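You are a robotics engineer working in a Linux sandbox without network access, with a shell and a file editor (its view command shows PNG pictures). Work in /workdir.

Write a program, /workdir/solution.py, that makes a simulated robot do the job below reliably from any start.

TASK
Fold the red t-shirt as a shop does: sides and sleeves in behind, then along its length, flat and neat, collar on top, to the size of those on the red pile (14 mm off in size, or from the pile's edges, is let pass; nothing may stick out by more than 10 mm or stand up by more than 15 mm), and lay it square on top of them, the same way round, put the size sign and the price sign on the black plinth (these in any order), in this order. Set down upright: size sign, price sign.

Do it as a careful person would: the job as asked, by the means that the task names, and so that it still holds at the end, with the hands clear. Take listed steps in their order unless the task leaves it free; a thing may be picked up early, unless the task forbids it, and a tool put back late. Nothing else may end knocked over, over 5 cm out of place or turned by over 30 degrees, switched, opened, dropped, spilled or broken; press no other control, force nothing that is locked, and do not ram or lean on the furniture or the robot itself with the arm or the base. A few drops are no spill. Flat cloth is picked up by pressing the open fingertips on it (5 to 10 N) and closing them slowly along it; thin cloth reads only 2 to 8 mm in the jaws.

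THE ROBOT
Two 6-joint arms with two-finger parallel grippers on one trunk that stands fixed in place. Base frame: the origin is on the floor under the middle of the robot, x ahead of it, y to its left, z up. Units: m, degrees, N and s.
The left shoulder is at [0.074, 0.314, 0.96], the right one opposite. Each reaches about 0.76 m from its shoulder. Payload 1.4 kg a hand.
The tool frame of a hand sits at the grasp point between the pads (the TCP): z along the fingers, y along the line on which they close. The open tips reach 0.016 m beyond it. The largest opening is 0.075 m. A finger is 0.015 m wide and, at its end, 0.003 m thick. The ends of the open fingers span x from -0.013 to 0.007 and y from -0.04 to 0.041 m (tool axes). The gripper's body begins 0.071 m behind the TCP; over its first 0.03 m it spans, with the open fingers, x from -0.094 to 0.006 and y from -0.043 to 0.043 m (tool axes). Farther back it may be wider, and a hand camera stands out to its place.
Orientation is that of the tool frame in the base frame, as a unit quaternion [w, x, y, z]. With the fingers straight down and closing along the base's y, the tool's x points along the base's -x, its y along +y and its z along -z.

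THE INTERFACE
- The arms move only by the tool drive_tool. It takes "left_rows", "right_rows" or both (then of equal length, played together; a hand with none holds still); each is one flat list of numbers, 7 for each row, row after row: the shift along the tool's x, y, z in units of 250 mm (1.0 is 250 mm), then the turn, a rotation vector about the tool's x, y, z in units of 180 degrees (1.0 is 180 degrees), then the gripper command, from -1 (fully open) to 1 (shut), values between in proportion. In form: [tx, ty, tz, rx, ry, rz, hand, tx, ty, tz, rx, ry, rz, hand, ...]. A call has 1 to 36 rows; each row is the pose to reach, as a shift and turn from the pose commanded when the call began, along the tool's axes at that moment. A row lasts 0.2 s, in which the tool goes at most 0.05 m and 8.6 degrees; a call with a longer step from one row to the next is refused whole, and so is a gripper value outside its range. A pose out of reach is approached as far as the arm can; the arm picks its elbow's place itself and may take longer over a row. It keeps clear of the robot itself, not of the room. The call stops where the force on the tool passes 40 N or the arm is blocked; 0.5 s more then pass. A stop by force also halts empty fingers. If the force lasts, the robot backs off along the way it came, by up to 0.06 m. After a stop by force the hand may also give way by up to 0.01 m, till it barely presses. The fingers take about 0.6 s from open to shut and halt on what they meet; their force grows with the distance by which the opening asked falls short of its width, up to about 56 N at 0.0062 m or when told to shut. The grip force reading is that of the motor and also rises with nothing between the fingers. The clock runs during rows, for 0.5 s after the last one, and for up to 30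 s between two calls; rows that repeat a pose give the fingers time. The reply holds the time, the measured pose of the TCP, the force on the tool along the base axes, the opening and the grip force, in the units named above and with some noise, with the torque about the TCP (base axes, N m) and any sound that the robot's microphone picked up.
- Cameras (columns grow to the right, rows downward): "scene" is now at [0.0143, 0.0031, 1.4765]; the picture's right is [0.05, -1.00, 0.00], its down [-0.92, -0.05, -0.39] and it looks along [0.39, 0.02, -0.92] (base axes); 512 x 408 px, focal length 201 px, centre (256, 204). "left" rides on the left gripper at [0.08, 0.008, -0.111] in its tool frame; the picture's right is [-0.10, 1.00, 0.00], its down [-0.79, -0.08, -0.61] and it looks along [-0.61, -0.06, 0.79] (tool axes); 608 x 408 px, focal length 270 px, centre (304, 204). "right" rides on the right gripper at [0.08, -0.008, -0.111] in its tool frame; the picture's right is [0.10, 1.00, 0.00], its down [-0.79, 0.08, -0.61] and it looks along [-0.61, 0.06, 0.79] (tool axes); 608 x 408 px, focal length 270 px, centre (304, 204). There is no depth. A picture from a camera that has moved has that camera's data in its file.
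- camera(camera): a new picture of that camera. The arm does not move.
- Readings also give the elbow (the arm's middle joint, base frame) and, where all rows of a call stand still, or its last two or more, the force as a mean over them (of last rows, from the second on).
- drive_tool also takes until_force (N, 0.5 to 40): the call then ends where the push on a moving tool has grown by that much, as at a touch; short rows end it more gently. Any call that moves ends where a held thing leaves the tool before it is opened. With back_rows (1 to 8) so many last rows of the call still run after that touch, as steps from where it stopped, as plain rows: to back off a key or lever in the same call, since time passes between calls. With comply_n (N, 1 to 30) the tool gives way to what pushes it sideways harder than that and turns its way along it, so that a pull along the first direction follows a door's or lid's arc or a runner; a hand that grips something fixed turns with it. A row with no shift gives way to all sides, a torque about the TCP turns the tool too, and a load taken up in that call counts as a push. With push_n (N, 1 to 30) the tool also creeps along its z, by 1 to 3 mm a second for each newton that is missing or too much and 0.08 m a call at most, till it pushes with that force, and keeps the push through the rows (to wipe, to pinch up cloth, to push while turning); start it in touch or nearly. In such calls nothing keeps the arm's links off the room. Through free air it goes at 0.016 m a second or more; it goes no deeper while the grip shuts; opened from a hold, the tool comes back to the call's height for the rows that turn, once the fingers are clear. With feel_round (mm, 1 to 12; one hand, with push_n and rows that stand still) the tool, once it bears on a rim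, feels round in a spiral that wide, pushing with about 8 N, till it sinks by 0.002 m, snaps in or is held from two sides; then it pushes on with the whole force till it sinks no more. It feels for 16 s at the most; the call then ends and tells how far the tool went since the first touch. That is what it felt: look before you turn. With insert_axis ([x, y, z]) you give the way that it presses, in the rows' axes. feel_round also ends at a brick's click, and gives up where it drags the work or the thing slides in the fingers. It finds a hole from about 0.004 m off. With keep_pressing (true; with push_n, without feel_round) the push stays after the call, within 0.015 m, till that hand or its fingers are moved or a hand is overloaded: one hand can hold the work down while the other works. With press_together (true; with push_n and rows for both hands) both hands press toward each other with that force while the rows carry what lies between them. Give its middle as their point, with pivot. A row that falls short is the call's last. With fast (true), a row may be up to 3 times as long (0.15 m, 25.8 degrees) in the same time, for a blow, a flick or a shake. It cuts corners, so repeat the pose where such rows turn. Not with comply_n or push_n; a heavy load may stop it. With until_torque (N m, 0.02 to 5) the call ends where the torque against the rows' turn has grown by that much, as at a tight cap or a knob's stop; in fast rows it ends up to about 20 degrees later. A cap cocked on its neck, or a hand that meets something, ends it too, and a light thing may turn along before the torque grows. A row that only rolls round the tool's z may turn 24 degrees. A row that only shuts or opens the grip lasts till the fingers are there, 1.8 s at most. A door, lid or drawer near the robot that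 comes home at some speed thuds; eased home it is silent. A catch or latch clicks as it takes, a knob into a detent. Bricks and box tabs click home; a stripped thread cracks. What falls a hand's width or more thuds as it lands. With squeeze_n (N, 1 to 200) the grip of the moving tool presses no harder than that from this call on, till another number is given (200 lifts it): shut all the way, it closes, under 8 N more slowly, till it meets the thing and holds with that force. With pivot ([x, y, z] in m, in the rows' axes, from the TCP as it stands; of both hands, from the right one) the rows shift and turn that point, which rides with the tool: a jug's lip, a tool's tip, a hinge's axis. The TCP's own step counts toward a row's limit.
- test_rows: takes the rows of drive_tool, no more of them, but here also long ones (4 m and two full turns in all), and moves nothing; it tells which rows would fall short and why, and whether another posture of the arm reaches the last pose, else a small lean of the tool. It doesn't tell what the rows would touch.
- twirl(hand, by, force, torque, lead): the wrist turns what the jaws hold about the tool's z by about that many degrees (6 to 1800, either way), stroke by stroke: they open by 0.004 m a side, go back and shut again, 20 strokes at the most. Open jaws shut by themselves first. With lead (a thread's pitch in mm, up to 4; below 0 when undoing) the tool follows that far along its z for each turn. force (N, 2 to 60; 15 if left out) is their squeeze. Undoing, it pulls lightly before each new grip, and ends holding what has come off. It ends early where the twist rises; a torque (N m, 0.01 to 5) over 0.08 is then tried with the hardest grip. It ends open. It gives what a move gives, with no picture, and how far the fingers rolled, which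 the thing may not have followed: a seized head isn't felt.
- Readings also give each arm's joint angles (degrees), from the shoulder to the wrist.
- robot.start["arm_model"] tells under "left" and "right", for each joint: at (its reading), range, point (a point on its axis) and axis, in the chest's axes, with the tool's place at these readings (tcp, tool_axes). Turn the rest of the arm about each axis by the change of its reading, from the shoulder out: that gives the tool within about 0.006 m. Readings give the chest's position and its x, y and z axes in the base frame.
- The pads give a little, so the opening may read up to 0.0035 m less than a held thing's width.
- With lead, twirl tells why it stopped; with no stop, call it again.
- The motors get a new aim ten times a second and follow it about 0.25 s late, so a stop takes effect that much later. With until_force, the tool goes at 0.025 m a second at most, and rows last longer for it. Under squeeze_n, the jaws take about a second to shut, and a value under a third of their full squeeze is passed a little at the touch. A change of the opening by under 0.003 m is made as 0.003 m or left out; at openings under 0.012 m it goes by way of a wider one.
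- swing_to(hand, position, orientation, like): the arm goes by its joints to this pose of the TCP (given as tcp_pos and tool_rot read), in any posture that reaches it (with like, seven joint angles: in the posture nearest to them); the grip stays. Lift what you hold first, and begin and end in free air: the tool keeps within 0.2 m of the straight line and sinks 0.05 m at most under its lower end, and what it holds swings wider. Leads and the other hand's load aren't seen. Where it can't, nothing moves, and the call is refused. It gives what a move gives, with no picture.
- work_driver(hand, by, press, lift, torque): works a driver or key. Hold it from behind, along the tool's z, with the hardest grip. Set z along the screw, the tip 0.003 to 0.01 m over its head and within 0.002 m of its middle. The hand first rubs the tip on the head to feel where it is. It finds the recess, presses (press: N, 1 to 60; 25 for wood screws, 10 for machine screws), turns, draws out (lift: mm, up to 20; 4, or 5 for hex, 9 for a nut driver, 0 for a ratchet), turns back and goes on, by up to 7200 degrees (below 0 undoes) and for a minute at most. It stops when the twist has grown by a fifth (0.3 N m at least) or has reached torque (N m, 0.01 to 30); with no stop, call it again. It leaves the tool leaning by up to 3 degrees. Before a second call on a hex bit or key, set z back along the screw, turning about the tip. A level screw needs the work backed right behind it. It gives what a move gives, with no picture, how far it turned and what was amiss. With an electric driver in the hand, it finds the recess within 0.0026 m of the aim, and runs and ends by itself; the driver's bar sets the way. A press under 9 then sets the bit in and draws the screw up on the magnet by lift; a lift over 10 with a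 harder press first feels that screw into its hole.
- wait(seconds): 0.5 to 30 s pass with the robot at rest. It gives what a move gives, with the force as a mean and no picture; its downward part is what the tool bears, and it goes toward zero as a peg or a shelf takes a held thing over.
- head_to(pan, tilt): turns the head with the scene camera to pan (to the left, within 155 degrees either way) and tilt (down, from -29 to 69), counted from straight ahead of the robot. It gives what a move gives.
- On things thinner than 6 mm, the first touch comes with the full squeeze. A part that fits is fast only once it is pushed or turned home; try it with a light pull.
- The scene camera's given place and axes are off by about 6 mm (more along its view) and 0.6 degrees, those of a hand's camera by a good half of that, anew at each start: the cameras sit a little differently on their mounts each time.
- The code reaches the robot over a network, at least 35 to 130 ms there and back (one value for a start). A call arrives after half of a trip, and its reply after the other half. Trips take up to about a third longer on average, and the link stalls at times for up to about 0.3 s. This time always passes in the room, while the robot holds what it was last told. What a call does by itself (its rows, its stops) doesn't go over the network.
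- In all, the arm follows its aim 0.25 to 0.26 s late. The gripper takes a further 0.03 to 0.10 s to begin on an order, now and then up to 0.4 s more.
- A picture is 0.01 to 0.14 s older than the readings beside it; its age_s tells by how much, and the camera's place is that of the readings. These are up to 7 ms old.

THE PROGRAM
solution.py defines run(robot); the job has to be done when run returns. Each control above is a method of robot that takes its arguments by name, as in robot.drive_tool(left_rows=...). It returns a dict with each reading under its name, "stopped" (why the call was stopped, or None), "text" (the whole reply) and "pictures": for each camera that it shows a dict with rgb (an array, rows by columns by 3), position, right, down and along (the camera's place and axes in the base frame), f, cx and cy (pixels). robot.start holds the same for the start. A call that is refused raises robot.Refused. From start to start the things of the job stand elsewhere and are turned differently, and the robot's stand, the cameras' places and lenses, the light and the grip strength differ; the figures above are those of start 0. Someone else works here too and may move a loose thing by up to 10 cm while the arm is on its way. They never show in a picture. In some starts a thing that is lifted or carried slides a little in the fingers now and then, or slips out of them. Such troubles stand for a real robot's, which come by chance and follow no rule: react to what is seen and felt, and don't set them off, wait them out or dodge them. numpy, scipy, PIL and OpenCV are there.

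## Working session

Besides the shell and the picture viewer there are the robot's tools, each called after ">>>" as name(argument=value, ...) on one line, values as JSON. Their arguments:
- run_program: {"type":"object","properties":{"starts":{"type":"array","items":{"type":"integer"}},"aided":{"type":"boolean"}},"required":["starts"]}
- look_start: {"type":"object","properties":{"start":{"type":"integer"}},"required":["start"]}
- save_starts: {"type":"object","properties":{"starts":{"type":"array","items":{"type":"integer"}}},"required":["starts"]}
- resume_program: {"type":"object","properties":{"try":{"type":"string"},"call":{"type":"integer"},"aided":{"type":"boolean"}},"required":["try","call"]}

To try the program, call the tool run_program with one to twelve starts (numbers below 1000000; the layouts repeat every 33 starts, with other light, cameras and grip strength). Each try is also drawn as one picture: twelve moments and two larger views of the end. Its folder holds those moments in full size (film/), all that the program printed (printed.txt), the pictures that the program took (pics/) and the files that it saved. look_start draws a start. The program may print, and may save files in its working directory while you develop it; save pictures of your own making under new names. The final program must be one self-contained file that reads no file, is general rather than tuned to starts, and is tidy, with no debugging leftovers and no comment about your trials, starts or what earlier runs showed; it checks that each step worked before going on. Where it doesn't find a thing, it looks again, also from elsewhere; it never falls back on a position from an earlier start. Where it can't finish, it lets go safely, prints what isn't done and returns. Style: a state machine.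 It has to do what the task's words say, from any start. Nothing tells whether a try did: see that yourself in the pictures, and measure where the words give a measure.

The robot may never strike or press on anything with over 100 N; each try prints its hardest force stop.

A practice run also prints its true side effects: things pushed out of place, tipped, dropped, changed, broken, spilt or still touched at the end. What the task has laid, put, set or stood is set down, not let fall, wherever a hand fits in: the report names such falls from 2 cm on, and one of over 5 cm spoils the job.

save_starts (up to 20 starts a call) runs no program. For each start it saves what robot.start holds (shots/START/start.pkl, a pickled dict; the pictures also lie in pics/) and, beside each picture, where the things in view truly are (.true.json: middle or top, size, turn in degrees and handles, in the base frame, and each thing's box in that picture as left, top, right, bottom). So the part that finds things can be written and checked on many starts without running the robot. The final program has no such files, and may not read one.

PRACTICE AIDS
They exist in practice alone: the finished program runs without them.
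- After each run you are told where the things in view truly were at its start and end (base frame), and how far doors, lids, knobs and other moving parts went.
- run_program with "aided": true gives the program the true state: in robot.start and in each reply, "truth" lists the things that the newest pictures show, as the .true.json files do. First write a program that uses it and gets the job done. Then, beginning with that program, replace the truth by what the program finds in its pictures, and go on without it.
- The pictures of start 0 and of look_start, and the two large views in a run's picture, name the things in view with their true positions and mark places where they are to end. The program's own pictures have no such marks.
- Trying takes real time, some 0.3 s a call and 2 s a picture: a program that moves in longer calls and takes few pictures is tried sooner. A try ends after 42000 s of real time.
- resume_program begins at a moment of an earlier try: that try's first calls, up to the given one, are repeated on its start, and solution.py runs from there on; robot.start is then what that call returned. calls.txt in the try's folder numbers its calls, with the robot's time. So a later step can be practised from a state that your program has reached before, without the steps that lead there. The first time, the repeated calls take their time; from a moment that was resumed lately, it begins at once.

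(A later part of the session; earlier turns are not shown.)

View /workdir/dev/m126b.png

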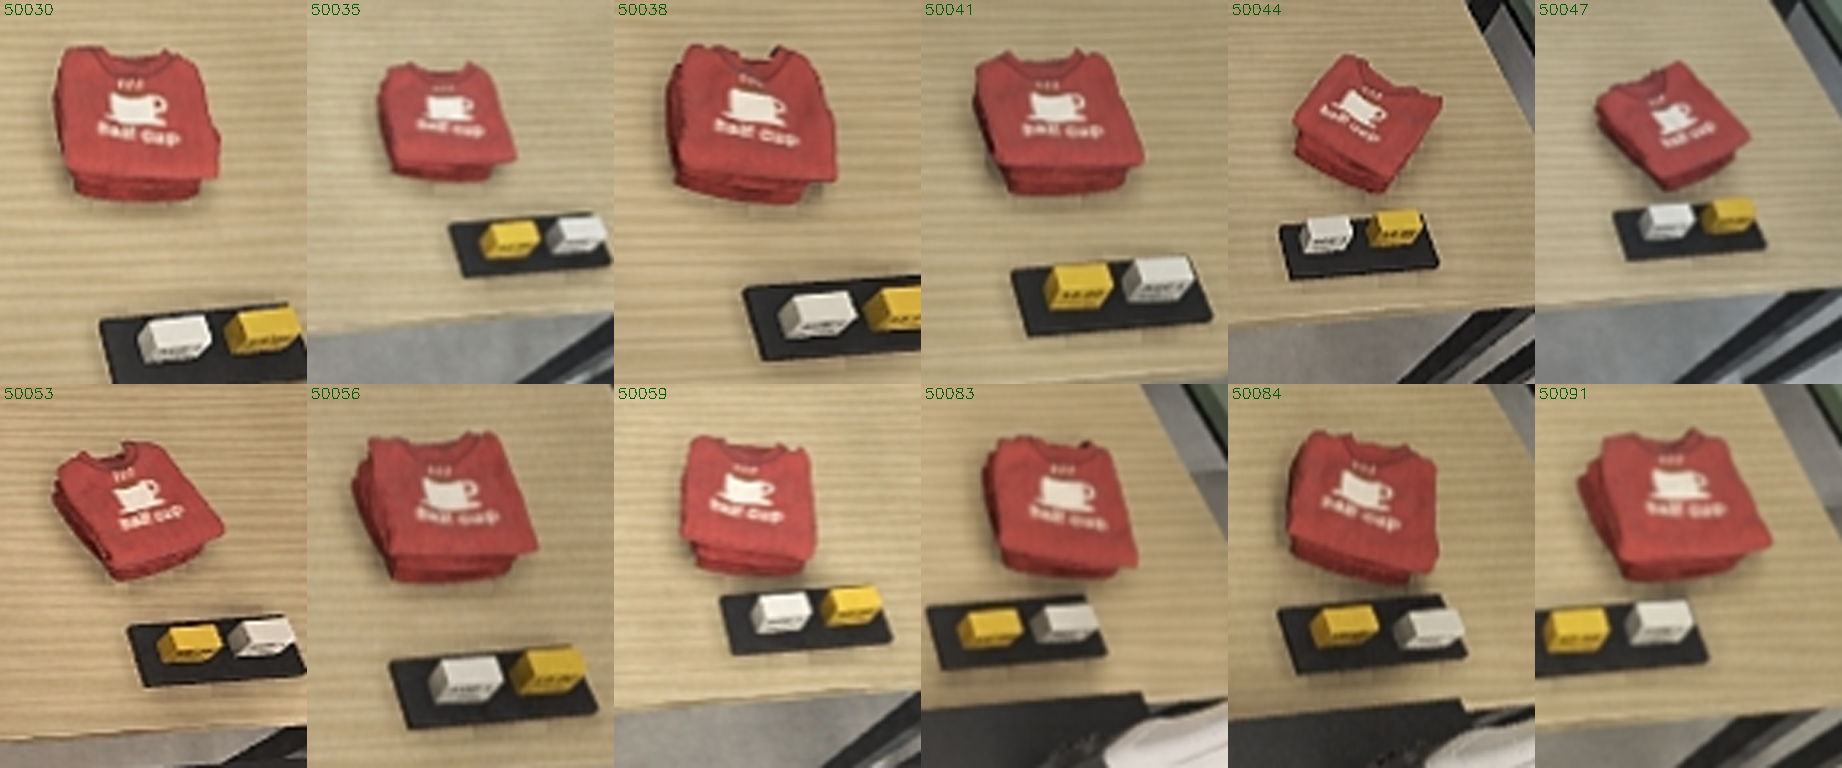

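View /workdir/runs/126_start50044/film.png

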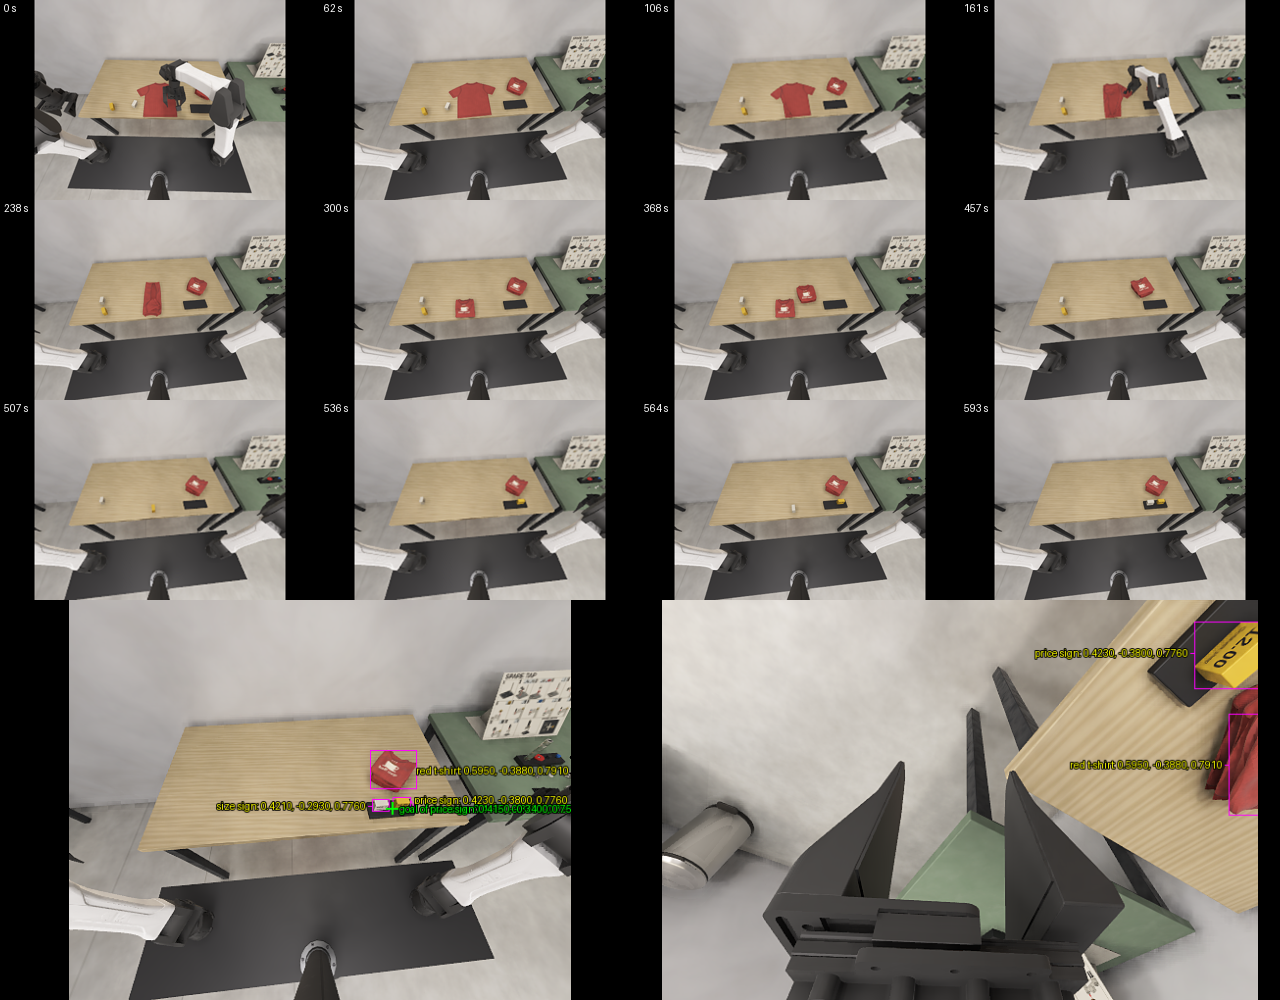

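```bash
cd /workdir && cmp solution.py old/final_e.py && echo same; grep -nE "open\(|truth|pickle|imwrite|imread|\.save|TODO|debug|start [0-9]|trial" solution.py; python3 -m pyflakes solution.py 2>&1 | head; awk 'length>120' solution.py | wc -l; for r in 124 125 126; do for d in runs/${r}_start*; do grep -v "The job is done" $d/printed.txt | sed "s|^|$d: |"; done; done; ls runs/126_start50044/film
```

```text
same
python3.13: No module named pyflakes
0
runs/124_start50045: place_signs: the sign is no longer under the fingers
runs/125_start50050: clear_room: the sign is no longer under the fingers
runs/126_start50083: clear_room: the sign is no longer under the fingers
runs/126_start50084: place_signs: the sign is no longer under the fingers
00_0s.png
01_62s.png
02_106s.png
03_161s.png
04_238s.png
05_300s.png
06_368s.png
07_457s.png
08_507s.png
09_536s.png
10_564s.png
11_593s.png
```

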